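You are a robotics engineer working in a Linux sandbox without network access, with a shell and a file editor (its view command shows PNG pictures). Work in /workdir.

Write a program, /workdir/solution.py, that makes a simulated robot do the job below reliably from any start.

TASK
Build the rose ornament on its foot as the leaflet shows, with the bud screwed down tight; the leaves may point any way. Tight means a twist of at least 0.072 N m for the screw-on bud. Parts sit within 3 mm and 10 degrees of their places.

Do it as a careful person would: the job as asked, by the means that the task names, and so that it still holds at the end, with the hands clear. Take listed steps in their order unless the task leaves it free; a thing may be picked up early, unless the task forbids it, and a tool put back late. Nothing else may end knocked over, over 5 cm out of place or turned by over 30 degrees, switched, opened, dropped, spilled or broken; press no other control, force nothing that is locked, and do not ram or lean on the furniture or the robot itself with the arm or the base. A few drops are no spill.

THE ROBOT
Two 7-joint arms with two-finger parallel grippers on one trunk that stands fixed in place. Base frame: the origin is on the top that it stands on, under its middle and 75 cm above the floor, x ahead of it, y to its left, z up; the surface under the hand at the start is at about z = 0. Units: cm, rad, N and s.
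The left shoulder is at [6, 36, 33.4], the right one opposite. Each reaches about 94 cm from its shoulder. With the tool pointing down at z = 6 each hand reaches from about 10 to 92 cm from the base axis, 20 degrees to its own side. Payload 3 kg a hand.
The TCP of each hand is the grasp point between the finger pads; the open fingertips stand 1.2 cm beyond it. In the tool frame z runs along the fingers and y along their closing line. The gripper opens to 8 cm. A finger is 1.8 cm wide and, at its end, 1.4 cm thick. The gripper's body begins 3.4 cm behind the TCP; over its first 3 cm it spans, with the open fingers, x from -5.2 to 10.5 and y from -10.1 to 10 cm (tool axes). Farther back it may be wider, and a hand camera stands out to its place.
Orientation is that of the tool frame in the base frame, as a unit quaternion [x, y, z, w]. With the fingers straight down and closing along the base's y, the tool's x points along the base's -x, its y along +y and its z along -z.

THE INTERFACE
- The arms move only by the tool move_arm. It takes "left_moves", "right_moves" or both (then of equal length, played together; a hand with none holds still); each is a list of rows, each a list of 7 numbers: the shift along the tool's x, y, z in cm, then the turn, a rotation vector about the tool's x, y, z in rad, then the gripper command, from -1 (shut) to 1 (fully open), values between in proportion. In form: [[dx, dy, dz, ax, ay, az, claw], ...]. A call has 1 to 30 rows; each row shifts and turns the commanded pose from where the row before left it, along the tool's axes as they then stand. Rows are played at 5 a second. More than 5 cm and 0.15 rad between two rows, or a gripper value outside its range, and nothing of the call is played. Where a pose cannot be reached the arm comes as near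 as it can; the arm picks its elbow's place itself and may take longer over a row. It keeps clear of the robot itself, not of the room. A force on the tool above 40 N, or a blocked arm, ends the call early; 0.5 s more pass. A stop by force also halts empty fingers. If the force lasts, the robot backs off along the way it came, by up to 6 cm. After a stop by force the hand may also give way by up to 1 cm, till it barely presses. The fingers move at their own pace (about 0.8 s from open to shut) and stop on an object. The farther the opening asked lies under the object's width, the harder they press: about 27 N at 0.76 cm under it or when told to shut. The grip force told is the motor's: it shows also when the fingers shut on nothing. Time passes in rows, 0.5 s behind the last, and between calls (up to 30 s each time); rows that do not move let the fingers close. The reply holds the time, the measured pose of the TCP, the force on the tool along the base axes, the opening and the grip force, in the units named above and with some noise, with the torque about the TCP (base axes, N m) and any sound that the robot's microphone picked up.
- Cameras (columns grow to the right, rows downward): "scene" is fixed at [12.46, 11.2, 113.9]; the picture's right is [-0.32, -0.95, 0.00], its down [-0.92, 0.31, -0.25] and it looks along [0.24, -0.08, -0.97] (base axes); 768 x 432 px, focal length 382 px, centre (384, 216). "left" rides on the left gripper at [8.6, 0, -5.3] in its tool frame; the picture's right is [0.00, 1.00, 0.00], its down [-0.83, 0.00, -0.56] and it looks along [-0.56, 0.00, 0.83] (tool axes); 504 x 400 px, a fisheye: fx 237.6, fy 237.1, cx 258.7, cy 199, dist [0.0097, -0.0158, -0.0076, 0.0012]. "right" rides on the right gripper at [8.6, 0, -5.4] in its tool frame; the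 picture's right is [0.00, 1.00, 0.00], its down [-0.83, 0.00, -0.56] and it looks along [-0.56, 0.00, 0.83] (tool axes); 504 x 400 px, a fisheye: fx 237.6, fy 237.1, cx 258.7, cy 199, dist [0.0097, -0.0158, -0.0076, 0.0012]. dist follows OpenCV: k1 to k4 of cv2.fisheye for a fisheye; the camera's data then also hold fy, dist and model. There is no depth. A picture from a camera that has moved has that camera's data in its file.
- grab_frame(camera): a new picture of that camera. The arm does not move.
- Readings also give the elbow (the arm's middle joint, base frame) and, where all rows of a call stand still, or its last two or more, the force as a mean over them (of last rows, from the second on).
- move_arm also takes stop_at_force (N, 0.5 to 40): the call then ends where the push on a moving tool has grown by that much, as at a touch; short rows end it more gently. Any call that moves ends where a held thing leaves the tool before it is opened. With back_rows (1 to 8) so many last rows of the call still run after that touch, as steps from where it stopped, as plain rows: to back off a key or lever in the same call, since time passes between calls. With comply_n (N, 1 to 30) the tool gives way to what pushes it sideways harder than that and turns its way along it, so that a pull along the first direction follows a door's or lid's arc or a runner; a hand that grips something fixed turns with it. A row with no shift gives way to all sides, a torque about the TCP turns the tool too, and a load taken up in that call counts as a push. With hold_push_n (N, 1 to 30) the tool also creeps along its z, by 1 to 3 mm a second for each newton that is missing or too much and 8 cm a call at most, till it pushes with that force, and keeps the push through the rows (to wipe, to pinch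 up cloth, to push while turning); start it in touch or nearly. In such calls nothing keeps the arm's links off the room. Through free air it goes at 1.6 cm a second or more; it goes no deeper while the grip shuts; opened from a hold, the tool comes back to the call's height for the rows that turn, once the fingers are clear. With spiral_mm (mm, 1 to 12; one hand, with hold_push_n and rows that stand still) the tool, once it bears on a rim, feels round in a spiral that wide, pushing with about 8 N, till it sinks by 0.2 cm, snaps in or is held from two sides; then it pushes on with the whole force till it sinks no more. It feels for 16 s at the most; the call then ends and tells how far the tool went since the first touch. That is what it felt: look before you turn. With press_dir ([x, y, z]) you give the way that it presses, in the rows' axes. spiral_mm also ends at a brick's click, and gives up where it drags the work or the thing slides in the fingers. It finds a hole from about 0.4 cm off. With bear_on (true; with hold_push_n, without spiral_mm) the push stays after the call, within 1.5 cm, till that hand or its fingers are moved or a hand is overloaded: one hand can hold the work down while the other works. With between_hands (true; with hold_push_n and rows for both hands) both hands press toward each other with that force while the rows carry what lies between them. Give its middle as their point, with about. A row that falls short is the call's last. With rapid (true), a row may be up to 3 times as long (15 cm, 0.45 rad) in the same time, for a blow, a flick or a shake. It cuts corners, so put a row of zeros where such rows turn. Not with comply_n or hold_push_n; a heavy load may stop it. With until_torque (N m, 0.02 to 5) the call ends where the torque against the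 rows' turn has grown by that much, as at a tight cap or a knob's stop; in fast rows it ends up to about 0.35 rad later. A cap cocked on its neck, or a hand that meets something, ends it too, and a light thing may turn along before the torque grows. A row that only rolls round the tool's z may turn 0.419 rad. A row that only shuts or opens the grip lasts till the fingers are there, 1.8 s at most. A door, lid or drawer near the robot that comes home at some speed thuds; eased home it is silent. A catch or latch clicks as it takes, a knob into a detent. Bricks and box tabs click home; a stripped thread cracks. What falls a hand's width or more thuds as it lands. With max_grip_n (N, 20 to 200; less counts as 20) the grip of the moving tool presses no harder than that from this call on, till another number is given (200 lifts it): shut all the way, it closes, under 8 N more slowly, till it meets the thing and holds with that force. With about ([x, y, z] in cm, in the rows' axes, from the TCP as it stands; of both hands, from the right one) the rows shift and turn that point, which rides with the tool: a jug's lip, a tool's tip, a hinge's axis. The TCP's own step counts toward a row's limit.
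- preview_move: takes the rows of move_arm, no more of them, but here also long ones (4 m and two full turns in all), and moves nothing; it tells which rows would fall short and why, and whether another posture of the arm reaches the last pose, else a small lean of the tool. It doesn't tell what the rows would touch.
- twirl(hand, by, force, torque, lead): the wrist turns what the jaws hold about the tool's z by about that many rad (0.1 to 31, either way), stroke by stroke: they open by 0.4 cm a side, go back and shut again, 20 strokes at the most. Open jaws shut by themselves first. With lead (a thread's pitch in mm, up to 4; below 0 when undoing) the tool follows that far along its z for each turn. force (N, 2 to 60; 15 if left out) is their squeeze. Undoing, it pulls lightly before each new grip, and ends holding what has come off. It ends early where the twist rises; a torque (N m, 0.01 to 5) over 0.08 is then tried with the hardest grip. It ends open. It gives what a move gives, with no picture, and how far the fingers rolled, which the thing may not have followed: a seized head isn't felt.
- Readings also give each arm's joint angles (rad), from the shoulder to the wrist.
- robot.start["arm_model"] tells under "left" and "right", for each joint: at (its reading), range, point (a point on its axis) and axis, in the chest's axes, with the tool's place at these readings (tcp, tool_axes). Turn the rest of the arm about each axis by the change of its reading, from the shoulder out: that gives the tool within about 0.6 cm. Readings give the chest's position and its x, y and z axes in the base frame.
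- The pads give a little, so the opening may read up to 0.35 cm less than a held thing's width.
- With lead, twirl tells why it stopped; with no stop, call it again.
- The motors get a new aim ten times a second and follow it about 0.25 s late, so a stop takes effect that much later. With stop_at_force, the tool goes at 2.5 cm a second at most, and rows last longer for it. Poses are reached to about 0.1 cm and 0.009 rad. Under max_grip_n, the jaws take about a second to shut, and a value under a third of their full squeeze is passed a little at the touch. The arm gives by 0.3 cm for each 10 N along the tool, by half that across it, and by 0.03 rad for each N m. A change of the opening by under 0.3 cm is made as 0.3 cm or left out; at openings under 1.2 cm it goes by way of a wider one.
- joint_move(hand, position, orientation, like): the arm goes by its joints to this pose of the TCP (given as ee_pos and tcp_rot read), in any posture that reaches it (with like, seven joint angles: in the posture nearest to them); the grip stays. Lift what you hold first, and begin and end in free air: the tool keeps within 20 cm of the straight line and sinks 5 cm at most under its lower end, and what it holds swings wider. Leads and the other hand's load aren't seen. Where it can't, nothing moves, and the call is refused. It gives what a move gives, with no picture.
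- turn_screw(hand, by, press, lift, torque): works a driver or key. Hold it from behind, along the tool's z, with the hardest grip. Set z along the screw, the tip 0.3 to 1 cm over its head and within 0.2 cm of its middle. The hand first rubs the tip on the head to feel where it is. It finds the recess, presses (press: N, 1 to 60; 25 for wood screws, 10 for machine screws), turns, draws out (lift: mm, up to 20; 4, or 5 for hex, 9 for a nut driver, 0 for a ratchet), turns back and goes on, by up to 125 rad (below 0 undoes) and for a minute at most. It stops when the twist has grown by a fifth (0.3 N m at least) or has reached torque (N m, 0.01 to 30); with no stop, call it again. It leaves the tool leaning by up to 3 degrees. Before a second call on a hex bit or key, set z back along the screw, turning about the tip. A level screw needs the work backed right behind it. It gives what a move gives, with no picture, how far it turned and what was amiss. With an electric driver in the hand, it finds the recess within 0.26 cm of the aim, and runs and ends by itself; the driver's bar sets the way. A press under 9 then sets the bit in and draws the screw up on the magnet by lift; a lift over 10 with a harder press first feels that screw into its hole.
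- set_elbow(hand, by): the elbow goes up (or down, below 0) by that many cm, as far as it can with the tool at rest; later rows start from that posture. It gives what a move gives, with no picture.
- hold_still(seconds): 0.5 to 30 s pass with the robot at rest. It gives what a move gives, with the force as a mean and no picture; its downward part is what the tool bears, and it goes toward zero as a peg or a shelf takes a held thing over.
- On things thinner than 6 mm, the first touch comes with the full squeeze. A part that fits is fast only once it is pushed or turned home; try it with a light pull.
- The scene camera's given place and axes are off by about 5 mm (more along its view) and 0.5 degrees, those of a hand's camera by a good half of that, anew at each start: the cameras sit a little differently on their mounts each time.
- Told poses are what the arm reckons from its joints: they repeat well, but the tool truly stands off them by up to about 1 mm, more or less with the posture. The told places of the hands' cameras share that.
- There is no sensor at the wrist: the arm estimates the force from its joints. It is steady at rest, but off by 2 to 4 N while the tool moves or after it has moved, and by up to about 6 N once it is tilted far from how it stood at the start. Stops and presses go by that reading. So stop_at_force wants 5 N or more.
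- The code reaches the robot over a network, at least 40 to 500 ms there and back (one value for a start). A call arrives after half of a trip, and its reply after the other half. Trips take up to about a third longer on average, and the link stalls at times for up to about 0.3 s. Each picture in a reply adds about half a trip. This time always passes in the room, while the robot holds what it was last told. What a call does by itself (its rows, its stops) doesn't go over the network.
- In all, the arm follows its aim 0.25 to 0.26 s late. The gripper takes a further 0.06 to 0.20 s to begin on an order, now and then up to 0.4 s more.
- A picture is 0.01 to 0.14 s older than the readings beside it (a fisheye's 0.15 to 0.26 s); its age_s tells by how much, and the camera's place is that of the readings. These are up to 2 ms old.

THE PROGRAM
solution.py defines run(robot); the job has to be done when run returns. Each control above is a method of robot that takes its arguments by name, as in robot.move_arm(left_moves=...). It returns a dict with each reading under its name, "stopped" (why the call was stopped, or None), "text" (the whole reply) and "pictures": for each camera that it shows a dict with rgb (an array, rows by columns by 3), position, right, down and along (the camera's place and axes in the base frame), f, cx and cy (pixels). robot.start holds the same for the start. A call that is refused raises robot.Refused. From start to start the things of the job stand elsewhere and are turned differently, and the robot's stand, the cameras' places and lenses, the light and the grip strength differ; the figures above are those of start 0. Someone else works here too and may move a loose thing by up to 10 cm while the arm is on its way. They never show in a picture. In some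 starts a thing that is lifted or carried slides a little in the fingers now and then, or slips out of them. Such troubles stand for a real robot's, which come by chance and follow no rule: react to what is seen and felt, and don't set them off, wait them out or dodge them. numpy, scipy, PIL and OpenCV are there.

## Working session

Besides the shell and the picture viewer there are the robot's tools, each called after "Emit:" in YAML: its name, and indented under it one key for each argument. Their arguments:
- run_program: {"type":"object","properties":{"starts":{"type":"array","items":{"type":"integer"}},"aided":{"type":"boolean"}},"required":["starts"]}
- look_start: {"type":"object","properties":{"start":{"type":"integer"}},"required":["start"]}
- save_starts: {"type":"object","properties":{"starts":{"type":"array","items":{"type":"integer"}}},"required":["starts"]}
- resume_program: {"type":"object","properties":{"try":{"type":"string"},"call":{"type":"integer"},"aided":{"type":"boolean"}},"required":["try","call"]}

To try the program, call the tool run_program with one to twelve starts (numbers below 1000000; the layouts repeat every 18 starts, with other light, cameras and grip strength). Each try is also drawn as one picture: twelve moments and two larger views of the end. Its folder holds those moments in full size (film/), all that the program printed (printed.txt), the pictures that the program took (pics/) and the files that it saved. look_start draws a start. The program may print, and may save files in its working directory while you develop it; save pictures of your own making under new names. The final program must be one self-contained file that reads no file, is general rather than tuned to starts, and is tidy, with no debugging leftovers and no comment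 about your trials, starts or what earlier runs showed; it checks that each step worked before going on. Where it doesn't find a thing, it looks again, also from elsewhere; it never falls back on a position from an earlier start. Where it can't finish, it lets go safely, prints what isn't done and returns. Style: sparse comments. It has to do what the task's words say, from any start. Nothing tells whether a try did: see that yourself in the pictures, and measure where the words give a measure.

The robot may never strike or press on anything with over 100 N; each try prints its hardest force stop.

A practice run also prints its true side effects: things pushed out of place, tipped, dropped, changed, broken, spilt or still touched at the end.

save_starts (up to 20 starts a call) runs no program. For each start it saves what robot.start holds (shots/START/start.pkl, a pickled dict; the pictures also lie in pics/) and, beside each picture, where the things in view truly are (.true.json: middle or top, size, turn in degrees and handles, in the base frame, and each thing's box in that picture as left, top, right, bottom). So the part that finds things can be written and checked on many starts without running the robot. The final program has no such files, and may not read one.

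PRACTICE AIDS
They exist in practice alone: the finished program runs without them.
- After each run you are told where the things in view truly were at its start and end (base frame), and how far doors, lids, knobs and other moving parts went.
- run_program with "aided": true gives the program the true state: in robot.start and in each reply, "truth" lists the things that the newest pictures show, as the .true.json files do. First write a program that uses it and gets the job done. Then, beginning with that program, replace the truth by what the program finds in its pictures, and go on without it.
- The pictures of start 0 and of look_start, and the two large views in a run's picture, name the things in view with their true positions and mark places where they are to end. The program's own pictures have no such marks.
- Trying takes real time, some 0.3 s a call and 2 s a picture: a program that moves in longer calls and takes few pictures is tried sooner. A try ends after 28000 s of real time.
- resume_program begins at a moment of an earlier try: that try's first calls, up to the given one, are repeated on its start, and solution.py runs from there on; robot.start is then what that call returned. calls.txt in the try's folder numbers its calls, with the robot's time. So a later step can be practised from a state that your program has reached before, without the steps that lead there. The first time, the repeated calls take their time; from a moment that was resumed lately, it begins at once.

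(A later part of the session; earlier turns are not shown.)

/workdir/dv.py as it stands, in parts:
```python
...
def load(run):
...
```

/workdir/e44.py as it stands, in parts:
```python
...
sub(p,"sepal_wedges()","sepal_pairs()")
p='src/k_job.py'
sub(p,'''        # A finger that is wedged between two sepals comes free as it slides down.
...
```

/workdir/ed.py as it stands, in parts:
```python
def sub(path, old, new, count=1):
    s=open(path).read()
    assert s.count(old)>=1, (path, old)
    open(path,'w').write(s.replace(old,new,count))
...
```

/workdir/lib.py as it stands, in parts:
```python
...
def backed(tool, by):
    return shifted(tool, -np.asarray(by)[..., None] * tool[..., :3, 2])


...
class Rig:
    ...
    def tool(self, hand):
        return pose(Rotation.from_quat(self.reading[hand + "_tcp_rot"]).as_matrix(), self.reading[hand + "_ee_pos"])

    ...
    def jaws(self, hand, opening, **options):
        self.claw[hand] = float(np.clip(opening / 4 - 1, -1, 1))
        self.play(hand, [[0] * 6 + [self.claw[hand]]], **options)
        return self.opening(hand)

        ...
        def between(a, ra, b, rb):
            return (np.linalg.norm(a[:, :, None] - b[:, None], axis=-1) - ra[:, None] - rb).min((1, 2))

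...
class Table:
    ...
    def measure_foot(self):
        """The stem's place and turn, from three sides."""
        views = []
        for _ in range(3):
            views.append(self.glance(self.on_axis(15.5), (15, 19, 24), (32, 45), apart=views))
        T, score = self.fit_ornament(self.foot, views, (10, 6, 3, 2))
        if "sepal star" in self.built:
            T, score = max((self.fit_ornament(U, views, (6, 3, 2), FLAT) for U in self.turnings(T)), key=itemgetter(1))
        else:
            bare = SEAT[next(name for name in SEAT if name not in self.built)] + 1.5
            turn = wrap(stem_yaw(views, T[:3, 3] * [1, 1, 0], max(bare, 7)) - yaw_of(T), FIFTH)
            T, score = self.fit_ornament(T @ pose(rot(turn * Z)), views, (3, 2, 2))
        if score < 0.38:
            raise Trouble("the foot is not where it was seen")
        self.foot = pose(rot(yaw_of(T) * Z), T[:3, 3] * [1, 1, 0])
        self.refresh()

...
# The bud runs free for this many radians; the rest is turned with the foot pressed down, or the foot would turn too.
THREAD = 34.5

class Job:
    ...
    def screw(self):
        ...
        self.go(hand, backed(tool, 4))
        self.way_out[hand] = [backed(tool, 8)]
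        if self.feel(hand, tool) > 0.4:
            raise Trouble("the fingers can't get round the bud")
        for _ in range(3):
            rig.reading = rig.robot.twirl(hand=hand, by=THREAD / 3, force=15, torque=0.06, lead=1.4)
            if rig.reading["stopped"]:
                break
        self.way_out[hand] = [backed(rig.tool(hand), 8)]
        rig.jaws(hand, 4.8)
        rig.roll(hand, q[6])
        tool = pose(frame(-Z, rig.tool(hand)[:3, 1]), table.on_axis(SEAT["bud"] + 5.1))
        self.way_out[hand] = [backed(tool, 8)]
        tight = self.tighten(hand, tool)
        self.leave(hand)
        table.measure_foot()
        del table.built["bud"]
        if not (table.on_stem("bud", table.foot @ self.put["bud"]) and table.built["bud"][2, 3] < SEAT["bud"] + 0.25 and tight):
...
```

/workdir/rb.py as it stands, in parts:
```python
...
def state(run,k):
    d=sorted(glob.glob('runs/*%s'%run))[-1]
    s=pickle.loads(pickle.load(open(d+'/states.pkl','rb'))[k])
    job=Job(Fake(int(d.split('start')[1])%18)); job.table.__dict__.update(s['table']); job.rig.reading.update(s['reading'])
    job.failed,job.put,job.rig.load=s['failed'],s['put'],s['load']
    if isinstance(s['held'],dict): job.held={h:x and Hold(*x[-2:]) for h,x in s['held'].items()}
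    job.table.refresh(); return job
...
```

```bash
cd /workdir && grep -n "rolled" x_*.py e*.py t*.py | head; grep -rh "rolled" runs/0[0-2]*/printed.txt | head -5 | cut -c1-400; sed -i 's/job.failed,/job.tried,/' rb.py; for d in runs/04[01]*; do echo $d $(grep -h "twirl" $d/log.txt | sed 's/.*rolled: //; s/.\]//' | tr '\n' ' '); done; ls runs/041_start134; cat runs/041_start135/printed.txt | head -20
```

```text
runs/040_start109 13.998 13.456 10.385
runs/040_start110 10.647 12.566 13.998 0.192
runs/040_start111 13.998 9.39 13.998 0.035
runs/040_start113 13.998 13.806 5.219 4.398
runs/040_start115 12.043 10.472 13.998 1.152
runs/040_start94 13.998 13.998 9.599
runs/041_start126 7.679 11.537 9.39 9.198 0.0
runs/041_start132 9.809 13.998 7.802 6.039
runs/041_start134
runs/041_start135 13.998 13.998 9.111
runs/041_start137
runs/041_start138 13.998 13.998 7.522 1.501
runs/041_start139 13.998 13.998 9.564
runs/041_start140 13.998 11.17 11.798
runs/041_start141 13.998 9.25 8.378 5.48
runs/041_start142 9.739 10.507 12.566 4.992
runs/041_start143 13.998 6.301 13.998 3.159
runs/041_start154 12.566 10.472 7.33 6.737
calls.txt
dev.pkl
film
film.png
log.txt
pics
printed.txt
solution.py
states.pkl
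```

```bash
cd /workdir && cat > /tmp/e.py <<'EOF'
import sys; sys.path.insert(0,'/workdir')
from ed import *
K='src/k_job.py'
between(K,'        for _ in range(3):\n            rig.reading = rig.robot.twirl','        self.way_out[hand] = [backed(rig.tool(hand), 8)]\n        rig.jaws(hand, 4.8)','''        rolled = 0
        for _ in range(7):
            rig.reading = rig.robot.twirl(hand=hand, by=min(14, THREAD - rolled), force=15, torque=0.06, lead=1.4)
            if rig.reading["stopped"] or (rolled := rolled + rig.reading["fingers rolled"]) > THREAD - 0.5:
                break
''')
sub(K,'THREAD = 34.5','THREAD = 35')
EOF
python3 /tmp/e.py; ./mk.sh; cat lib.py x_dev.py > solution.py; python3 -c "import solution"; grep -n "def screw" -A62 src/k_job.py; cat lg.sh
```

```text
441:    def screw(self):
442-        """Screws the bud down from above, then tightens it while pressing the foot to the table."""
443-        rig, table = self.rig, self.table
444-        grip = table.on_axis(table.built["bud"][2, 3] + 5.0)
445-        tools = np.array([pose(rot(yaw * DEG * Z) @ DOWN, grip) for yaw in range(0, 360, 20)])
446-        options = []
447-        for hand in HANDS:
448-            q, found = rig.arms[hand].postures(backed(tools, 6))
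449-            middle = (rig.arms[hand].low[6] + rig.arms[hand].high[6]) / 2
450-            cost = np.where(found, rig.effort(hand, q) + 0.5 * (q[:, 6] - middle) ** 2, np.inf)
451-            options += [(c, hand, posture, tool) for c, posture, tool in zip(cost, q, tools)]
452-        cost, hand, q, tool = min(options, key=first)
453-        if not np.isfinite(cost):
454-            raise Trouble("no hand gets over the bud")
455-        rig.use(hand)
456-        rig.travel(hand, q)
457-        rig.jaws(hand, 5)
458-        table.track_foot(rig.look(hand))
459-        tool[:2, 3] = table.foot[:2, 3]
460-        self.go(hand, backed(tool, 4))
461-        self.way_out[hand] = [backed(tool, 8)]
462-        if self.feel(hand, tool) > 0.4:
463-            raise Trouble("the fingers can't get round the bud")
464-        rolled = 0
465-        for _ in range(7):
466-            rig.reading = rig.robot.twirl(hand=hand, by=min(14, THREAD - rolled), force=15, torque=0.06, lead=1.4)
467-            if rig.reading["stopped"] or (rolled := rolled + rig.reading["fingers rolled"]) > THREAD - 0.5:
468-                break
469-        self.way_out[hand] = [backed(rig.tool(hand), 8)]
470-        rig.jaws(hand, 4.8)
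471-        rig.roll(hand, q[6])
472-        tool = pose(frame(-Z, rig.tool(hand)[:3, 1]), table.on_axis(SEAT["bud"] + 5.1))
473-        self.way_out[hand] = [backed(tool, 8)]
474-        tight = self.tighten(hand, tool)
475-        self.leave(hand)
476-        table.measure_foot()
477-        del table.built["bud"]
478-        if not (table.on_stem("bud", table.foot @ self.put["bud"]) and table.built["bud"][2, 3] < SEAT["bud"] + 0.25 and tight):
479-            raise Trouble("the bud is not screwed down")
480-        self.tight = True
481-
482-    def tighten(self, hand, tool):
483-        """True once two fresh grips in a row meet the full twist as soon as they turn."""
484-        rig, met = self.rig, 0
485-        for _ in range(16):
486-            self.go(hand, tool, step=1.0)
487-            if abs(rig.jaws(hand, 0, max_grip_n=45) - 3.0) > 0.5:
488-                break
489-            rig.play(hand, [[0] * 6 + [-1]] * 8, hold_push_n=12)
490-            rig.play(hand, [[0, 0, 0, 0, 0, 0.04, -1]] * 30, hold_push_n=12, until_torque=0.2)
491-            met = (met + 1) * ("torque" in (rig.reading["stopped"] or "") and gap(rig.tool(hand), tool)[1] < 0.18)
492-            if met == 2:
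493-                break
494-            rig.jaws(hand, 4.8)
495-        rig.jaws(hand, 4.8)
496-        return met == 2
497-
498-    def recover(self):
499-        """Puts back what is held and takes the hands out of the work."""
500-        rig = self.rig
501-        rig.pause()
502-        for hand in HANDS:
503-            if self.held[hand] and (rig.opening(hand) < 0.12 or rig.load[hand] is None):
for r in runs/$1*; do echo "== $r thread-retries: $(grep -ac 'in_hand<thread' $r/log.txt) refused: $(grep -ac REFUSED $r/log.txt) $(grep -a '^END' $r/log.txt | cut -c1-22)"; grep -an "^Trouble\|^shift\|^screw\|^Not\|^The\|Error\|heard" $r/log.txt | sed 's/ F\[.*\] w/ w/' | cut -c1-140; done
```

Emit:
run_program:
  starts: [134,137,126,144]
  aided: true

```text
start 134: the program ran to its end; ended at 1113 s after 532 calls; force stops 0; side effects: none; picture: runs/043_start134/film.png
truly, at the start (base frame, cm): ornament foot middle [30.4, -2.3, 8.7], turned 43.0 degrees; long stem sleeve middle [22.9, 38.0, 2.9], turned 131.0 degrees; leaf collar middle [26.2, -15.4, 1.9], turned 18.0 degrees; short stem sleeve middle [20.0, -25.7, 2.2], turned 38.0 degrees; sepal star middle [20.7, 20.7, 1.7], turned -99.0 degrees; large petal cup middle [34.4, 39.3, 3.2], turned -159.0 degrees; medium petal cup middle [34.8, -36.9, 3.1], turned -138.0 degrees; small petal cup middle [32.6, 14.9, 2.5], turned -2.0 degrees; screw-on bud middle [33.4, -25.1, 2.5], turned -64.0 degrees; glue nozzle middle [48.0, -34.5, 16.9], turned to 120.0 degrees (shut 0.0, open 120.0); glue bottle collar middle [48.0, -34.5, 15.0], turned -128.0 degrees; bird house ornament middle [50.9, -60.7, 13.8], turned -144.0 degrees; orange middle [67.4, -59.1, 16.4], turned -90.0 degrees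; leaflet middle [66.8, 18.0, 13.3], turned -90.0 degrees; oval sign middle [50.0, -59.5, 9.1], turned -144.0 degrees; orange middle [64.7, -52.6, 10.6], turned -41.0 degrees
truly, at the end (base frame, cm): ornament foot middle [30.4, -2.3, 8.7], turned 42.0 degrees; long stem sleeve middle [30.4, -2.3, 4.8], turned -139.0 degrees; leaf collar middle [30.4, -2.3, 7.8], turned -52.0 degrees; short stem sleeve middle [30.4, -2.3, 9.8], turned 48.0 degrees; sepal star middle [30.2, -2.6, 11.9], turned -30.0 degrees; large petal cup middle [30.2, -2.4, 15.0], turned 114.0 degrees; medium petal cup middle [30.5, -2.2, 16.1], turned 115.0 degrees; small petal cup middle [30.3, -2.3, 17.1], turned 43.0 degrees; screw-on bud middle [30.4, -2.3, 19.4], turned -133.0 degrees
truly, parts that move: glue nozzle turns from 0 (shut) to 120 (open) degrees: 120 at the start, 120 to 120 on the way, 120 at the end; thirty second key slides from 0 (shut) to 2 (open) mm: -0 at the start, -0 to -0 on the way, -0 at the end; sixty second key slides from 0 (shut) to 2 (open) mm: -0 at the start, -0 to -0 on the way, -0 at the end

start 137: the program ran to its end; ended at 1223 s after 478 calls; force stops 0; side effects: none; picture: runs/043_start137/film.png
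truly, at the start (base frame, cm): ornament foot middle [26.9, -3.4, 8.7], turned -119.0 degrees; long stem sleeve middle [28.6, 14.6, 2.9], turned 149.0 degrees; leaf collar middle [23.2, -18.5, 1.9], turned 166.0 degrees; short stem sleeve middle [18.9, -28.5, 2.2], turned -137.0 degrees; large petal cup middle [34.7, 31.3, 3.2], turned 119.0 degrees; medium petal cup middle [38.3, -28.0, 2.7], turned 176.0 degrees; small petal cup middle [34.9, 11.5, 2.4], turned 75.0 degrees; screw-on bud middle [39.5, -17.6, 1.5], turned -14.0 degrees; glue nozzle middle [48.0, -34.5, 16.9], turned to 120.0 degrees (shut 0.0, open 120.0); leaflet middle [66.8, 18.0, 13.3], turned -90.0 degrees; glue bottle collar middle [48.0, -34.5, 15.0], turned -128.0 degrees; bird house ornament middle [50.9, -60.7, 13.8], turned -144.0 degrees; glue bottle middle [48.0, -34.5, 7.8], turned -128.0 degrees; oval sign middle [50.0, -59.5, 9.1], turned -144.0 degrees; orange middle [67.4, -59.1, 16.4], turned -90.0 degrees; orange middle [64.6, -52.6, 10.6], turned -41.0 degrees
truly, at the end (base frame, cm): ornament foot middle [27.1, -3.5, 8.7], turned -121.0 degrees; long stem sleeve middle [27.1, -3.5, 4.8], turned 130.0 degrees; leaf collar middle [27.0, -3.4, 7.8], turned 107.0 degrees; short stem sleeve middle [27.0, -3.5, 9.8], turned -146.0 degrees; sepal star middle [27.1, -3.1, 11.9], turned 165.0 degrees; large petal cup middle [26.9, -3.2, 15.0], turned 21.0 degrees; medium petal cup middle [27.0, -3.6, 16.1], turned -51.0 degrees; small petal cup middle [27.0, -3.4, 17.1], turned 20.0 degrees; screw-on bud middle [27.1, -3.5, 19.4], turned -19.0 degrees
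truly, parts that move: glue nozzle turns from 0 (shut) to 120 (open) degrees: 120 at the start, 120 to 120 on the way, 120 at the end; thirty second key slides from 0 (shut) to 2 (open) mm: -0 at the start, -0 to -0 on the way, -0 at the end; sixty second key slides from 0 (shut) to 2 (open) mm: -0 at the start, -0 to -0 on the way, -0 at the end

start 126: the program ran to its end; ended at 1059 s after 489 calls; force stops 0; side effects: none; picture: runs/043_start126/film.png
truly, at the start (base frame, cm): ornament foot middle [21.7, -1.9, 8.7], turned 71.0 degrees; long stem sleeve middle [20.0, 24.7, 2.9], turned -90.0 degrees; leaf collar middle [35.8, -14.5, 1.9], turned 8.0 degrees; short stem sleeve middle [31.1, -22.7, 2.2], turned -177.0 degrees; sepal star middle [22.1, 13.6, 1.7], turned -12.0 degrees; large petal cup middle [35.8, 38.7, 3.2], turned -127.0 degrees; medium petal cup middle [35.7, -36.6, 3.1], turned -112.0 degrees; small petal cup middle [33.4, 17.1, 2.9], turned -123.0 degrees; screw-on bud middle [21.5, -15.1, 2.5], turned 1.0 degrees; glue nozzle middle [48.0, -34.5, 16.9], turned to 120.0 degrees (shut 0.0, open 120.0); glue bottle collar middle [48.0, -34.5, 15.0], turned -128.0 degrees; narrow two-petal cone middle [57.2, -6.8, 0.7], its own corners [[54.7, -7.4, 1.5], [54.6, -7.5, 0.9], [57.1, -9.5, 1.1], [58.5, -5.5, 0.4]], 100% lying open; bird house ornament middle [50.9, -60.7, 13.8], turned -144.0 degrees; orange middle [67.4, -59.1, 16.4], turned -90.0 degrees; orange middle [64.7, -52.6, 10.6], turned -41.0 degrees; leaflet middle [66.8, 18.0, 13.3], turned -90.0 degrees
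truly, at the end (base frame, cm): ornament foot middle [21.6, -1.8, 8.7], turned 71.0 degrees; leaf collar middle [21.6, -1.8, 7.8], turned 95.0 degrees; large petal cup middle [21.5, -2.0, 15.0], turned 142.0 degrees; medium petal cup middle [21.7, -1.7, 16.1], turned 142.0 degrees; small petal cup middle [21.7, -1.8, 17.1], turned -146.0 degrees; screw-on bud middle [21.6, -1.8, 19.4], turned -114.0 degrees
truly, parts that move: glue nozzle turns from 0 (shut) to 120 (open) degrees: 120 at the start, 120 to 120 on the way, 120 at the end; thirty second key slides from 0 (shut) to 2 (open) mm: -0 at the start, -0 to -0 on the way, -0 at the end; sixty second key slides from 0 (shut) to 2 (open) mm: -0 at the start, -0 to -0 on the way, -0 at the end

start 144: the program ran to its end; ended at 1160 s after 497 calls; force stops 0; side effects: none; picture: runs/043_start144/film.png
truly, at the start (base frame, cm): ornament foot middle [21.7, -1.9, 8.7], turned 71.0 degrees; long stem sleeve middle [20.0, 24.7, 2.9], turned -90.0 degrees; leaf collar middle [35.8, -14.5, 1.9], turned 8.0 degrees; short stem sleeve middle [31.1, -22.7, 2.2], turned -177.0 degrees; sepal star middle [22.1, 13.6, 1.7], turned -12.0 degrees; large petal cup middle [35.8, 38.7, 3.2], turned -127.0 degrees; medium petal cup middle [35.7, -36.6, 3.1], turned -112.0 degrees; small petal cup middle [33.4, 17.1, 2.9], turned -123.0 degrees; screw-on bud middle [21.5, -15.1, 2.5], turned 1.0 degrees; glue nozzle middle [48.0, -34.5, 16.9], turned to 120.0 degrees (shut 0.0, open 120.0); glue bottle collar middle [48.0, -34.5, 15.0], turned -128.0 degrees; bird house ornament middle [50.9, -60.7, 13.8], turned -144.0 degrees; leaflet middle [66.8, 18.0, 13.3], turned -90.0 degrees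; oval sign middle [50.0, -59.5, 9.1], turned -144.0 degrees; orange middle [64.7, -52.6, 10.6], turned -41.0 degrees; glue bottle middle [48.0, -34.5, 7.8], turned -128.0 degrees
truly, at the end (base frame, cm): ornament foot middle [21.6, -1.8, 8.7], turned 73.0 degrees; long stem sleeve middle [21.5, -1.9, 4.8], turned -128.0 degrees; leaf collar middle [21.5, -1.8, 7.8], turned 127.0 degrees; short stem sleeve middle [21.6, -1.8, 9.8], turned -178.0 degrees; sepal star middle [21.6, -2.2, 11.9], turned 0.0 degrees; large petal cup middle [21.4, -1.8, 15.0], turned 71.0 degrees; medium petal cup middle [21.6, -1.7, 16.1], turned 143.0 degrees; small petal cup middle [21.7, -1.9, 17.1], turned -145.0 degrees; screw-on bud middle [21.6, -1.8, 19.4], turned -59.0 degrees
truly, parts that move: glue nozzle turns from 0 (shut) to 120 (open) degrees: 120 at the start, 120 to 120 on the way, 120 at the end; thirty second key slides from 0 (shut) to 2 (open) mm: -0 at the start, -0 to -0 on the way, -0 at the end; sixty second key slides from 0 (shut) to 2 (open) mm: -0 at the start, -0 to -0 on the way, -0 at the end
```

```bash
cd /workdir; ./lg.sh 043; for d in runs/043*; do echo $d; grep -a "twirl\|tighten" $d/log.txt | grep -av "jaws<" | sed 's/<step.*run / /' | cut -c1-230; done
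```

```text
== runs/043_start126 thread-retries: 0 refused: 0 END t=1059 cpu 138 {'f
7:shift ['bud']  t=0 call 54 cpu 21
133:shift ['bud']  t=0 call 374 cpu 89
153:screw []  t=0 call 436 cpu 131
178:The rose is built and its bud is tight.
== runs/043_start134 thread-retries: 0 refused: 0 END t=1113 cpu 155 {'f
102:Trouble: something is in the way to the bud
145:shift ['bud']  t=0 call 368 cpu 79
153:Trouble: the bud is not where it was seen
227:screw []  t=0 call 496 cpu 148
246:The rose is built and its bud is tight.
== runs/043_start137 thread-retries: 0 refused: 0 END t=1223 cpu 144 {'f
16:  call 72 move_arm play<jaws<let_go<put_on [26.9  -3.38 14.35] w3.77  ['heard: thud']
159:shift ['bud']  t=0 call 356 cpu 87
177:screw []  t=0 call 415 cpu 137
206:The rose is built and its bud is tight.
== runs/043_start144 thread-retries: 0 refused: 0 END t=1160 cpu 135 {'f
7:shift ['bud']  t=0 call 53 cpu 23
134:shift ['bud']  t=0 call 375 cpu 89
154:screw []  t=0 call 430 cpu 128
185:The rose is built and its bud is tight.
runs/043_start126
  call 443 twirl screw [21.65 -1.98 21.85] F[0.5, 0.5, 0.9] M[0.03, 0.16, 0.09] w4.7  ['fingers rolled: 11.868']
  call 444 twirl screw [21.63 -1.91 21.54] F[0.6, 0.4, -0.2] M[-0.02, 0.08, 0.12] w4.7  ['fingers rolled: 13.998']
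  call 445 twirl screw [21.62 -1.87 21.26] F[-0.5, -2.1, -0.9] M[0.24, 0.06, -0.01] w4.7  ['fingers rolled: 9.128']
  call 451 move_arm play<tighten<screw<step [21.59 -1.89 21.28] F[-0.4, 4.0, 10.9] M[-0.05, 0.24, 0.13] w2.98  []
  call 456 move_arm play<tighten<screw<step [21.6  -1.87 20.98] F[-0.9, 2.9, 11.8] M[0.13, 0.14, 0.14] w3.04  []
  call 462 move_arm play<tighten<screw<step [21.62 -1.85 21.36] F[0.7, 1.7, 0.0] M[-0.18, 0.27, -0.02] w3.04 stopped in row 25 (left hand): the torque grew by the amount asked; the commanded pose is now the measured one []
  call 467 move_arm play<tighten<screw<step [21.58 -1.94 21.31] F[-0.3, 0.7, 0.7] M[-0.12, -0.04, 0.04] w3.04 stopped in row 2 (left hand): the torque grew by the amount asked; the commanded pose is now the measured one []
  call 472 move_arm play<tighten<screw<step [21.58 -1.88 21.4 ] F[-0.1, 1.2, -0.1] M[0.03, -0.02, 0.03] w3.04 stopped in row 2 (left hand): the torque grew by the amount asked; the commanded pose is now the measured one []
runs/043_start134
  call 503 twirl screw [30.35 -2.3  21.59] F[0.5, 1.3, 0.5] M[0.07, -0.06, -0.01] w4.62  ['fingers rolled: 13.09']
  call 504 twirl screw [30.36 -2.25 21.19] F[0.9, 0.9, -0.2] M[-0.11, 0.1, 0.12] w4.62  ['fingers rolled: 13.998']
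  call 505 twirl screw [30.34 -2.34 20.99] F[1.7, 1.8, 0.6] M[-0.22, 0.15, 0.07] w4.73  ['fingers rolled: 7.906']
  call 511 move_arm play<tighten<screw<step [30.38 -2.18 21.32] F[-0.1, 0.1, 0.2] M[0.0, -0.15, 0.26] w3.03 stopped in row 4 (right hand): the torque grew by the amount asked; the commanded pose is now the measured one []
  call 516 move_arm play<tighten<screw<step [30.38 -2.25 21.35] F[-0.6, -0.3, 1.0] M[-0.06, 0.08, 0.02] w3.02 stopped in row 5 (right hand): the torque grew by the amount asked; the commanded pose is now the measured one []
runs/043_start137
  call 422 twirl screw [26.91 -3.36 21.55] F[3.0, -0.4, -0.3] M[-0.11, 0.31, 0.12] w4.61  ['fingers rolled: 13.107']
  call 423 twirl screw [26.91 -3.44 21.28] F[2.5, -1.7, -0.5] M[0.08, 0.14, -0.04] w4.7  ['fingers rolled: 13.998']
  call 424 twirl screw [26.9  -3.39 21.12] F[1.9, -1.3, -0.1] M[0.11, 0.15, 0.07] w4.7  ['fingers rolled: 7.889']
  call 430 move_arm play<tighten<screw<step [26.9 -3.5 21.4] F[4.5, 0.8, 2.0] M[0.16, 0.47, -0.08] w3.02 stopped in row 6 (left hand): the torque grew by the amount asked; the commanded pose is now the measured one []
  call 435 move_arm play<tighten<screw<step [26.94 -3.39 21.34] F[1.2, -0.2, -0.2] M[0.02, 0.07, 0.01] w3.0 stopped in row 14 (left hand): the torque grew by the amount asked; the commanded pose is now the measured one []
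  call 440 move_arm play<tighten<screw<step [26.91 -3.39 21.3 ] F[-0.8, 2.4, 1.1] M[-0.25, -0.02, 0.01] w3.0 stopped in row 4 (left hand): the torque grew by the amount asked; the commanded pose is now the measured one []
  call 445 move_arm play<tighten<screw<step [27.01 -3.46 21.37] F[0.2, 3.6, 10.5] M[-0.12, 0.21, -0.02] w3.02  []
  call 450 move_arm play<tighten<screw<step [27.02 -3.49 20.82] F[6.5, -1.9, 10.3] M[0.04, 0.24, 0.14] w3.07  []
  call 456 move_arm play<tighten<screw<step [26.89 -3.36 21.34] F[1.2, 1.5, 2.6] M[-0.11, 0.29, -0.17] w3.05 stopped in row 2 (left hand): the torque grew by the amount asked; the commanded pose is now the measured one []
  call 461 move_arm play<tighten<screw<step [27.12 -3.36 21.32] F[3.7, 2.0, -1.0] M[-0.12, 0.3, -0.01] w3.05 stopped in row 3 (left hand): the torque grew by the amount asked; the commanded pose is now the measured one []
runs/043_start144
  call 437 twirl screw [21.66 -1.8  21.73] F[-0.1, -0.1, 0.4] M[-0.14, 0.01, 0.15] w4.77  ['fingers rolled: 12.915']
  call 438 twirl screw [21.68 -1.87 21.42] F[0.8, -0.3, 1.4] M[-0.29, 0.3, 0.08] w4.77  ['fingers rolled: 13.998']
  call 439 twirl screw [21.64 -1.8  21.29] F[-0.3, -0.5, 0.8] M[-0.07, 0.01, 0.05] w4.77  ['fingers rolled: 8.081']
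  call 445 move_arm play<tighten<screw<step [21.55 -1.88 21.36] F[4.4, 1.2, 11.2] M[0.04, 0.22, 0.26] w3.04  []
  call 450 move_arm play<tighten<screw<step [21.57 -1.86 20.93] F[2.9, 0.2, 11.4] M[-0.28, 0.22, 0.02] w3.01  []
  call 455 move_arm play<tighten<screw<step [21.58 -1.89 21.11] F[-0.1, -0.1, 2.4] M[-0.35, 0.02, 0.11] w3.01 stopped in row 5 (left hand): the torque grew by the amount asked; the commanded pose is now the measured one []
  call 460 move_arm play<tighten<screw<step [21.55 -1.88 21.34] F[1.1, 1.4, 1.4] M[-0.46, 0.26, 0.12] w3.04 stopped in row 7 (left hand): the torque grew by the amount asked; the commanded pose is now the measured one []
  call 465 move_arm play<tighten<screw<step [21.57 -1.88 21.38] F[-0.9, 1.6, 3.8] M[-0.33, 0.1, 0.24] w3.01 stopped in row 5 (left hand): the torque grew by the amount asked; the commanded pose is now the measured one []
  call 470 move_arm play<tighten<screw<step [21.52 -1.9  21.32] F[0.6, 1.5, 2.0] M[-0.34, 0.15, 0.12] w2.97 stopped in row 10 (left hand): the torque grew by the amount asked; the commanded pose is now the measured one []
  call 475 move_arm play<tighten<screw<step [21.51 -1.9  21.37] F[-1.2, 1.9, 3.3] M[-0.33, 0.36, 0.0] w3.04 stopped in row 2 (left hand): the torque grew by the amount asked; the commanded pose is now the measured one []
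  call 480 move_arm play<tighten<screw<step [21.51 -1.88 21.35] F[-0.7, 0.8, 3.5] M[-0.46, 0.39, 0.12] w3.04 stopped in row 2 (left hand): the torque grew by the amount asked; the commanded pose is now the measured one []
```

```bash
cd /workdir && cat x_screw.py | head -80; ls runs | tr '\n' ' ' | cut -c1-1500; python3 - <<'EOF'
import pickle
import lib
V,F=pickle.load(open('runs/043_start134/dev.pkl','rb'))
print(V[-1]['truth']['bud']); print(V[-1]['truth']['foot'])
EOF
```

```text
def run(robot):
    e = Exp(robot); rig = e.rig; hand = 'left'
    T = rig.tool(hand); T[:3, 3] = [21.7, -1.9, 21.4]
    rig.line(hand, T)
    def state(tag):
        r = robot.grab_frame(camera=hand); e.note(r.get('truth'))
        g = rig.reading
        print(tag, 'q7 %.3f' % rig.joints(hand)[6], 'z', g['left_ee_pos'][2], 'M', g['left_moment'], 'F', g['left_wrist_force'], 'rel', (e.t['bud']['yaw'] - e.t['foot']['yaw']) % -360, e.t['bud']['foot_top_z'][0], 'foot', e.t['foot']['yaw'], e.t['foot']['centre'], [l for l in g['text'].split('\n') if not l.startswith(('left', 'right', 'chest', 'clock'))])
    rig.reading = robot.twirl(hand=hand, by=3.3, force=15, torque=0.1, lead=1.4)
    state('twirl')
    rig.claw[hand] = 0.2
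    n = int((1.0 - rig.joints(hand)[6]) / 0.3)
    rig.play(hand, [[0, 0, 0, 0, 0, -0.3, 0.2]] * n)
    state('wound')
    rig.jaws(hand, 0, max_grip_n=50)
    state('grip')
    rig.play(hand, [[0] * 6 + [-1]] * 10, hold_push_n=15)
    state('push')
    for k in range(44):
        a = 0.15 if k < 4 else 0.07
        rig.play(hand, [[0, 0, 0, 0, 0, a, -1]] + [[0] * 6 + [-1]] * 5, hold_push_n=15)
        state('turn')
002_start0 003_start0 004_start0 005_start0 006_start19 006_start20 006_start21 006_start22 006_start23 006_start24 006_start25 006_start26 006_start27 006_start28 006_start29 006_start30 007_start0 008_start0 009_start0 010_start0 011_start0 012_start0 013_start0 014_start0 015_start0 016_start0 017_start0 018_start0 019_start36 019_start52 020_start36 020_start52 021_start36 022_start36 023_start54 023_start57 024_start54 024_start57 025_start57 026_start55 026_start56 026_start57 026_start58 026_start59 026_start61 027_start0 028_start55 028_start59 028_start64 028_start69 028_start71 029_start64 030_start0 031_start73 031_start82 031_start83 031_start85 031_start87 031_start89 032_start100 032_start76 032_start78 032_start80 032_start81 032_start84 032_start86 032_start88 033_start103 033_start105 033_start118 033_start136 033_start91 033_start94 034_start0 035_start0 036_start36 037_start0 038_start0 039_start0 040_start109 040_start110 040_start111 040_start113 040_start115 040_start94 041_start126 041_start132 041_start134 041_start135 041_start137 041_start138 041_start139 041_start140 041_start141 041_start142 041_start143 041_start154 042_start134 043_start126 043_start134 043_start137 043_start144 
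{'name': 'screw-on bud', 'centre': [30.4, -2.3, 19.4], 'size': [3.2, 3.2, 6.2], 'yaw': -133.0, 'tilt': 0, 'foot_top_z': [16.3, 22.5]}
{'name': 'ornament foot', 'centre': [30.4, -2.3, 8.7], 'size': [11.2, 11.2, 17.5], 'yaw': 42.0, 'tilt': 0, 'foot_top_z': [0.0, 17.5]}
```

```bash
cd /workdir && grep -l "wound" runs/*/printed.txt; for f in $(grep -l "wound" runs/*/printed.txt); do echo $f; cut -c1-200 $f | head -60; done; python3 - <<'EOF'
import pickle,glob
import lib
for d in sorted(glob.glob('runs/04[013]*')):
    V,F=pickle.load(open(d+'/dev.pkl','rb'))
    out=[]
    for v in V:
        t=v['truth']
        if 'bud' in t and 'foot' in t and t['bud']['foot_top_z'][0]>16 and t['bud']['foot_top_z'][0]<17.2:
            e=(t['bud']['foot_top_z'][0], (t['bud']['yaw']-t['foot']['yaw'])%360, t['foot']['yaw'])
            if not out or out[-1]!=e: out.append(e)
    print(d,out[-3:], 'turned', None if len(out)<2 else (out[0][1]-out[-1][1])%360)
EOF
```

```text
runs/040_start109 [(17.0, 2.0, -3.0), (16.3, 337.0, -9.0)] turned 25.0
runs/040_start110 [(17.0, 135.0, -44.0), (16.3, 120.0, -43.0)] turned 15.0
runs/040_start111 [(17.0, 68.0, -110.0), (16.3, 40.0, -112.0)] turned 28.0
runs/040_start113 [(17.0, 320.0, 13.0), (16.3, 301.0, 11.0)] turned 19.0
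runs/040_start115 [(17.0, 227.0, -89.0), (16.3, 220.0, -88.0)] turned 7.0
runs/040_start94 [(17.0, 137.0, -164.0), (16.3, 123.0, -174.0)] turned 14.0
runs/041_start126 [(17.0, 177.0, 71.0), (16.3, 164.0, 47.0), (16.3, 148.0, 48.0)] turned 29.0
runs/041_start132 [(17.0, 276.0, 70.0), (16.3, 262.0, 66.0)] turned 14.0
runs/041_start134 [] turned None
runs/041_start135 [(17.0, 89.0, -162.0), (16.3, 57.0, -160.0)] turned 32.0
runs/041_start137 [] turned None
runs/041_start138 [(17.0, 198.0, 141.0), (16.3, 177.0, 141.0)] turned 21.0
runs/041_start139 [(17.0, 335.0, -112.0), (16.3, 320.0, -115.0)] turned 15.0
runs/041_start140 [(17.0, 252.0, 122.0), (16.3, 227.0, 120.0)] turned 25.0
runs/041_start141 [(17.0, 154.0, -104.0), (16.3, 133.0, -106.0)] turned 21.0
runs/041_start142 [(17.0, 158.0, -161.0), (16.3, 129.0, -149.0)] turned 29.0
runs/041_start143 [(17.0, 45.0, -145.0), (16.3, 31.0, -148.0)] turned 14.0
runs/041_start154 [(17.0, 68.0, 10.0), (16.3, 55.0, 10.0)] turned 13.0
runs/043_start126 [(17.0, 211.0, 70.0), (16.3, 175.0, 71.0)] turned 36.0
runs/043_start134 [(17.0, 41.0, 42.0), (16.3, 185.0, 42.0)] turned 216.0
runs/043_start137 [(17.0, 124.0, -119.0), (16.3, 102.0, -121.0)] turned 22.0
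runs/043_start144 [(17.0, 260.0, 70.0), (16.3, 228.0, 73.0)] turned 32.0
```

```bash
cd /workdir && grep -rl " rel " runs/*/*.txt | head; for f in $(grep -rl " rel " runs/*/*.txt); do echo $f; cut -c1-220 $f | head -70; done; ls runs/01[0-8]*; for r in runs/00[7-9]* runs/01[0-8]*; do echo $r; tail -3 $r/printed.txt | cut -c1-200; done
```

```text
runs/015_start0/log.txt
runs/015_start0/log.txt
twirl q7 -2.946 z 21.36 M [0.0, -0.1, 0.04] F [0.2, -1.7, -1.7] rel -78.0 16.3 foot 69.0 [21.7, -1.9, 8.7] ['fingers rolled: 3.299', 'strokes: 2']
wound q7 0.799 z 21.34 M [0.14, -0.02, 0.02] F [0.5, -0.8, -1.7] rel -78.0 16.3 foot 69.0 [21.7, -1.9, 8.7] []
grip q7 0.794 z 21.34 M [0.11, -0.11, 0.0] F [-0.5, -1.9, -1.9] rel -78.0 16.3 foot 69.0 [21.7, -1.9, 8.7] []
push q7 0.799 z 21.3 M [0.17, 0.0, 0.02] F [-3.6, 1.1, 13.4] rel -78.0 16.3 foot 69.0 [21.7, -1.9, 8.7] []
turn q7 0.658 z 21.3 M [0.04, 0.01, 0.01] F [-5.0, 1.7, 14.6] rel -86.0 16.3 foot 69.0 [21.7, -1.9, 8.7] []
turn q7 0.518 z 21.29 M [0.04, -0.08, -0.02] F [-2.0, 0.2, 14.9] rel -96.0 16.3 foot 70.0 [21.7, -1.9, 8.7] []
turn q7 0.377 z 21.29 M [0.11, -0.05, -0.07] F [0.0, 2.5, 14.6] rel -104.0 16.3 foot 70.0 [21.7, -1.9, 8.7] []
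turn q7 0.229 z 21.28 M [-0.03, -0.18, -0.08] F [-3.2, 5.8, 16.2] rel -113.0 16.3 foot 70.0 [21.7, -1.9, 8.7] []
turn q7 0.161 z 21.28 M [0.12, -0.27, -0.06] F [-1.8, 2.3, 14.0] rel -117.0 16.3 foot 70.0 [21.7, -1.9, 8.7] []
turn q7 0.096 z 21.28 M [0.13, -0.33, -0.03] F [-2.7, 3.3, 16.0] rel -121.0 16.3 foot 70.0 [21.7, -1.9, 8.7] []
turn q7 0.026 z 21.28 M [0.05, -0.04, -0.01] F [-1.6, 4.5, 16.0] rel -124.0 16.3 foot 69.0 [21.7, -1.9, 8.7] []
turn q7 -0.037 z 21.28 M [0.13, -0.03, -0.05] F [-0.8, 5.1, 15.7] rel -128.0 16.3 foot 69.0 [21.7, -1.9, 8.7] []
turn q7 -0.108 z 21.29 M [0.12, 0.0, -0.04] F [-1.6, 3.9, 15.4] rel -132.0 16.3 foot 69.0 [21.7, -1.9, 8.7] []
turn q7 -0.173 z 21.29 M [0.0, -0.05, 0.0] F [-2.0, 4.3, 13.4] rel -136.0 16.3 foot 69.0 [21.7, -2.0, 8.7] []
turn q7 -0.244 z 21.29 M [0.06, -0.14, -0.01] F [-1.8, 4.2, 14.6] rel -140.0 16.3 foot 69.0 [21.7, -2.0, 8.7] []
turn q7 -0.309 z 21.28 M [0.16, -0.02, -0.08] F [-1.1, 4.6, 15.6] rel -144.0 16.3 foot 69.0 [21.7, -2.0, 8.7] []
turn q7 -0.377 z 21.28 M [0.18, -0.05, 0.02] F [-2.3, 3.5, 15.3] rel -148.0 16.3 foot 69.0 [21.7, -2.0, 8.7] []
turn q7 -0.443 z 21.28 M [-0.07, -0.11, -0.03] F [-2.1, 5.7, 15.1] rel -152.0 16.3 foot 69.0 [21.7, -2.0, 8.7] []
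turn q7 -0.515 z 21.27 M [-0.06, -0.16, -0.01] F [0.7, 5.0, 15.4] rel -156.0 16.3 foot 69.0 [21.7, -2.0, 8.7] []
turn q7 -0.578 z 21.27 M [0.09, -0.11, 0.06] F [0.1, 3.1, 15.5] rel -160.0 16.3 foot 69.0 [21.7, -2.0, 8.7] []
turn q7 -0.641 z 21.27 M [-0.1, -0.02, 0.07] F [0.8, 3.6, 13.8] rel -163.0 16.3 foot 69.0 [21.7, -2.0, 8.7] []
turn q7 -0.709 z 21.26 M [0.2, -0.08, 0.11] F [-0.3, 3.2, 15.8] rel -167.0 16.3 foot 69.0 [21.7, -2.0, 8.7] []
turn q7 -0.771 z 21.26 M [0.06, 0.05, 0.11] F [0.8, 0.2, 14.5] rel -171.0 16.3 foot 69.0 [21.7, -2.0, 8.7] []
turn q7 -0.840 z 21.25 M [0.06, -0.11, 0.15] F [-1.1, 0.0, 14.1] rel -175.0 16.3 foot 69.0 [21.7, -2.0, 8.7] []
turn q7 -0.906 z 21.24 M [-0.19, -0.12, 0.25] F [0.0, 2.3, 14.4] rel -178.0 16.3 foot 69.0 [21.7, -2.0, 8.7] []
turn q7 -0.976 z 21.19 M [-0.01, 0.01, 0.22] F [0.5, -0.2, 15.4] rel -180.0 16.3 foot 69.0 [21.7, -2.0, 8.7] []
turn q7 -1.040 z 21.15 M [0.02, -0.06, 0.29] F [0.5, 2.2, 14.9] rel -181.0 16.3 foot 69.0 [21.7, -2.0, 8.7] []
turn q7 -1.110 z 21.1 M [0.01, 0.24, 0.21] F [0.7, -0.9, 14.9] rel -181.0 16.3 foot 69.0 [21.7, -2.0, 8.7] []
turn q7 -1.178 z 21.07 M [-0.11, 0.13, 0.21] F [1.1, 0.3, 14.5] rel -182.0 16.3 foot 69.0 [21.7, -2.0, 8.7] []
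turn q7 -1.248 z 21.05 M [0.0, -0.05, 0.32] F [0.8, -1.4, 15.1] rel -185.0 16.3 foot 69.0 [21.7, -2.0, 8.7] []
turn q7 -1.307 z 21.05 M [-0.19, -0.14, 0.43] F [-0.5, 0.1, 14.7] rel -188.0 16.3 foot 69.0 [21.7, -2.0, 8.7] []
turn q7 -1.372 z 21.03 M [0.03, -0.17, 0.48] F [-0.6, -0.9, 15.0] rel -190.0 16.3 foot 68.0 [21.7, -2.0, 8.7] []
turn q7 -1.438 z 21.02 M [-0.08, -0.08, 0.39] F [0.5, 0.3, 15.6] rel -191.0 16.3 foot 66.0 [21.6, -2.0, 8.7] []
turn q7 -1.499 z 21.01 M [0.15, 0.1, 0.59] F [1.8, -1.5, 13.6] rel -194.0 16.3 foot 66.0 [21.6, -2.0, 8.7] []
turn q7 -1.569 z 20.97 M [0.1, -0.1, 0.5] F [0.3, -1.8, 12.9] rel -195.0 16.3 foot 66.0 [21.6, -2.0, 8.7] []
turn q7 -1.642 z 20.94 M [0.1, -0.06, 0.47] F [-0.2, -0.8, 14.9] rel -195.0 16.3 foot 66.0 [21.6, -2.0, 8.7] []
turn q7 -1.714 z 20.89 M [-0.26, -0.1, 0.25] F [0.2, 0.9, 13.8] rel -195.0 16.3 foot 65.0 [21.6, -2.0, 8.7] []
turn q7 -1.780 z 20.84 M [0.09, -0.1, 0.29] F [-1.1, -3.6, 14.3] rel -195.0 16.3 foot 65.0 [21.6, -2.0, 8.7] []
turn q7 -1.847 z 20.8 M [0.02, -0.03, 0.39] F [-0.9, -2.9, 14.9] rel -195.0 16.3 foot 65.0 [21.6, -2.0, 8.7] []
turn q7 -1.911 z 20.75 M [0.1, -0.14, 0.17] F [0.2, -0.3, 15.4] rel -195.0 16.3 foot 65.0 [21.6, -2.0, 8.7] []
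turn q7 -1.986 z 20.7 M [0.18, -0.1, 0.33] F [0.3, -1.0, 16.6] rel -196.0 16.3 foot 65.0 [21.5, -2.0, 8.7] []
turn q7 -2.053 z 20.67 M [0.12, 0.0, 0.43] F [-2.8, 1.5, 16.7] rel -196.0 16.3 foot 63.0 [21.5, -1.9, 8.7] []
turn q7 -2.112 z 20.65 M [0.24, -0.06, 0.47] F [-0.4, 0.3, 16.8] rel -197.0 16.3 foot 62.0 [21.5, -1.9, 8.7] []
turn q7 -2.182 z 20.61 M [0.08, -0.08, 0.35] F [1.1, -0.3, 14.0] rel -197.0 16.3 foot 62.0 [21.5, -1.9, 8.7] []
turn q7 -2.246 z 20.58 M [0.14, -0.03, 0.41] F [0.3, -1.3, 13.0] rel -198.0 16.3 foot 62.0 [21.5, -1.9, 8.7] []
turn q7 -2.316 z 20.54 M [0.28, -0.04, 0.35] F [0.4, -2.3, 13.3] rel -197.0 16.3 foot 61.0 [21.5, -1.9, 8.7] []
turn q7 -2.393 z 20.5 M [0.23, -0.1, 0.3] F [0.2, -0.2, 14.9] rel -197.0 16.3 foot 61.0 [21.5, -1.9, 8.7] []
turn q7 -2.459 z 20.47 M [0.36, -0.15, 0.28] F [-0.7, -4.9, 14.1] rel -198.0 16.3 foot 61.0 [21.5, -1.9, 8.7] []
runs/010_start0:
calls.txt
film
film.png
log.txt
printed.txt
solution.py

runs/011_start0:
calls.txt
film
film.png
log.txt
pics
printed.txt
solution.py
store.pkl

runs/012_start0:
calls.txt
film
film.png
log.txt
pics
printed.txt
solution.py
store.pkl

runs/013_start0:
calls.txt
film
film.png
log.txt
pics
printed.txt
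solution.py
store.pkl

runs/014_start0:
calls.txt
film
film.png
log.txt
pics
printed.txt
solution.py

runs/015_start0:
calls.txt
film
film.png
log.txt
pics
printed.txt
solution.py

runs/016_start0:
calls.txt
film
film.png
log.txt
pics
printed.txt
solution.py

runs/017_start0:
calls.txt
film
film.png
log.txt
pics
printed.txt
solution.py
store.pkl

runs/018_start0:
calls.txt
dev.pkl
film
film.png
log.txt
pics
printed.txt
solution.py
runs/007_start0
  File "solution.py", line 439, in travel
    raise Trouble("the %s arm can't go there: %s" % (hand, refusal))
<run_path>.Trouble: the right arm can't go there: it found no way there; nothing moved
runs/008_start0
runs/009_start0
runs/010_start0
    self.table_tint[hand] = commonest(tints(robot.start["pictures"][hand]["rgb"])[30:330:3, 60:440:3].reshape(-1, 2))
                                            ~~~~~~~~~~~~~~~~~~~~~~~^^^^^^
KeyError: 'left'
runs/011_start0
runs/012_start0
runs/013_start0
runs/014_start0
runs/015_start0
runs/016_start0
runs/017_start0
runs/018_start0
```

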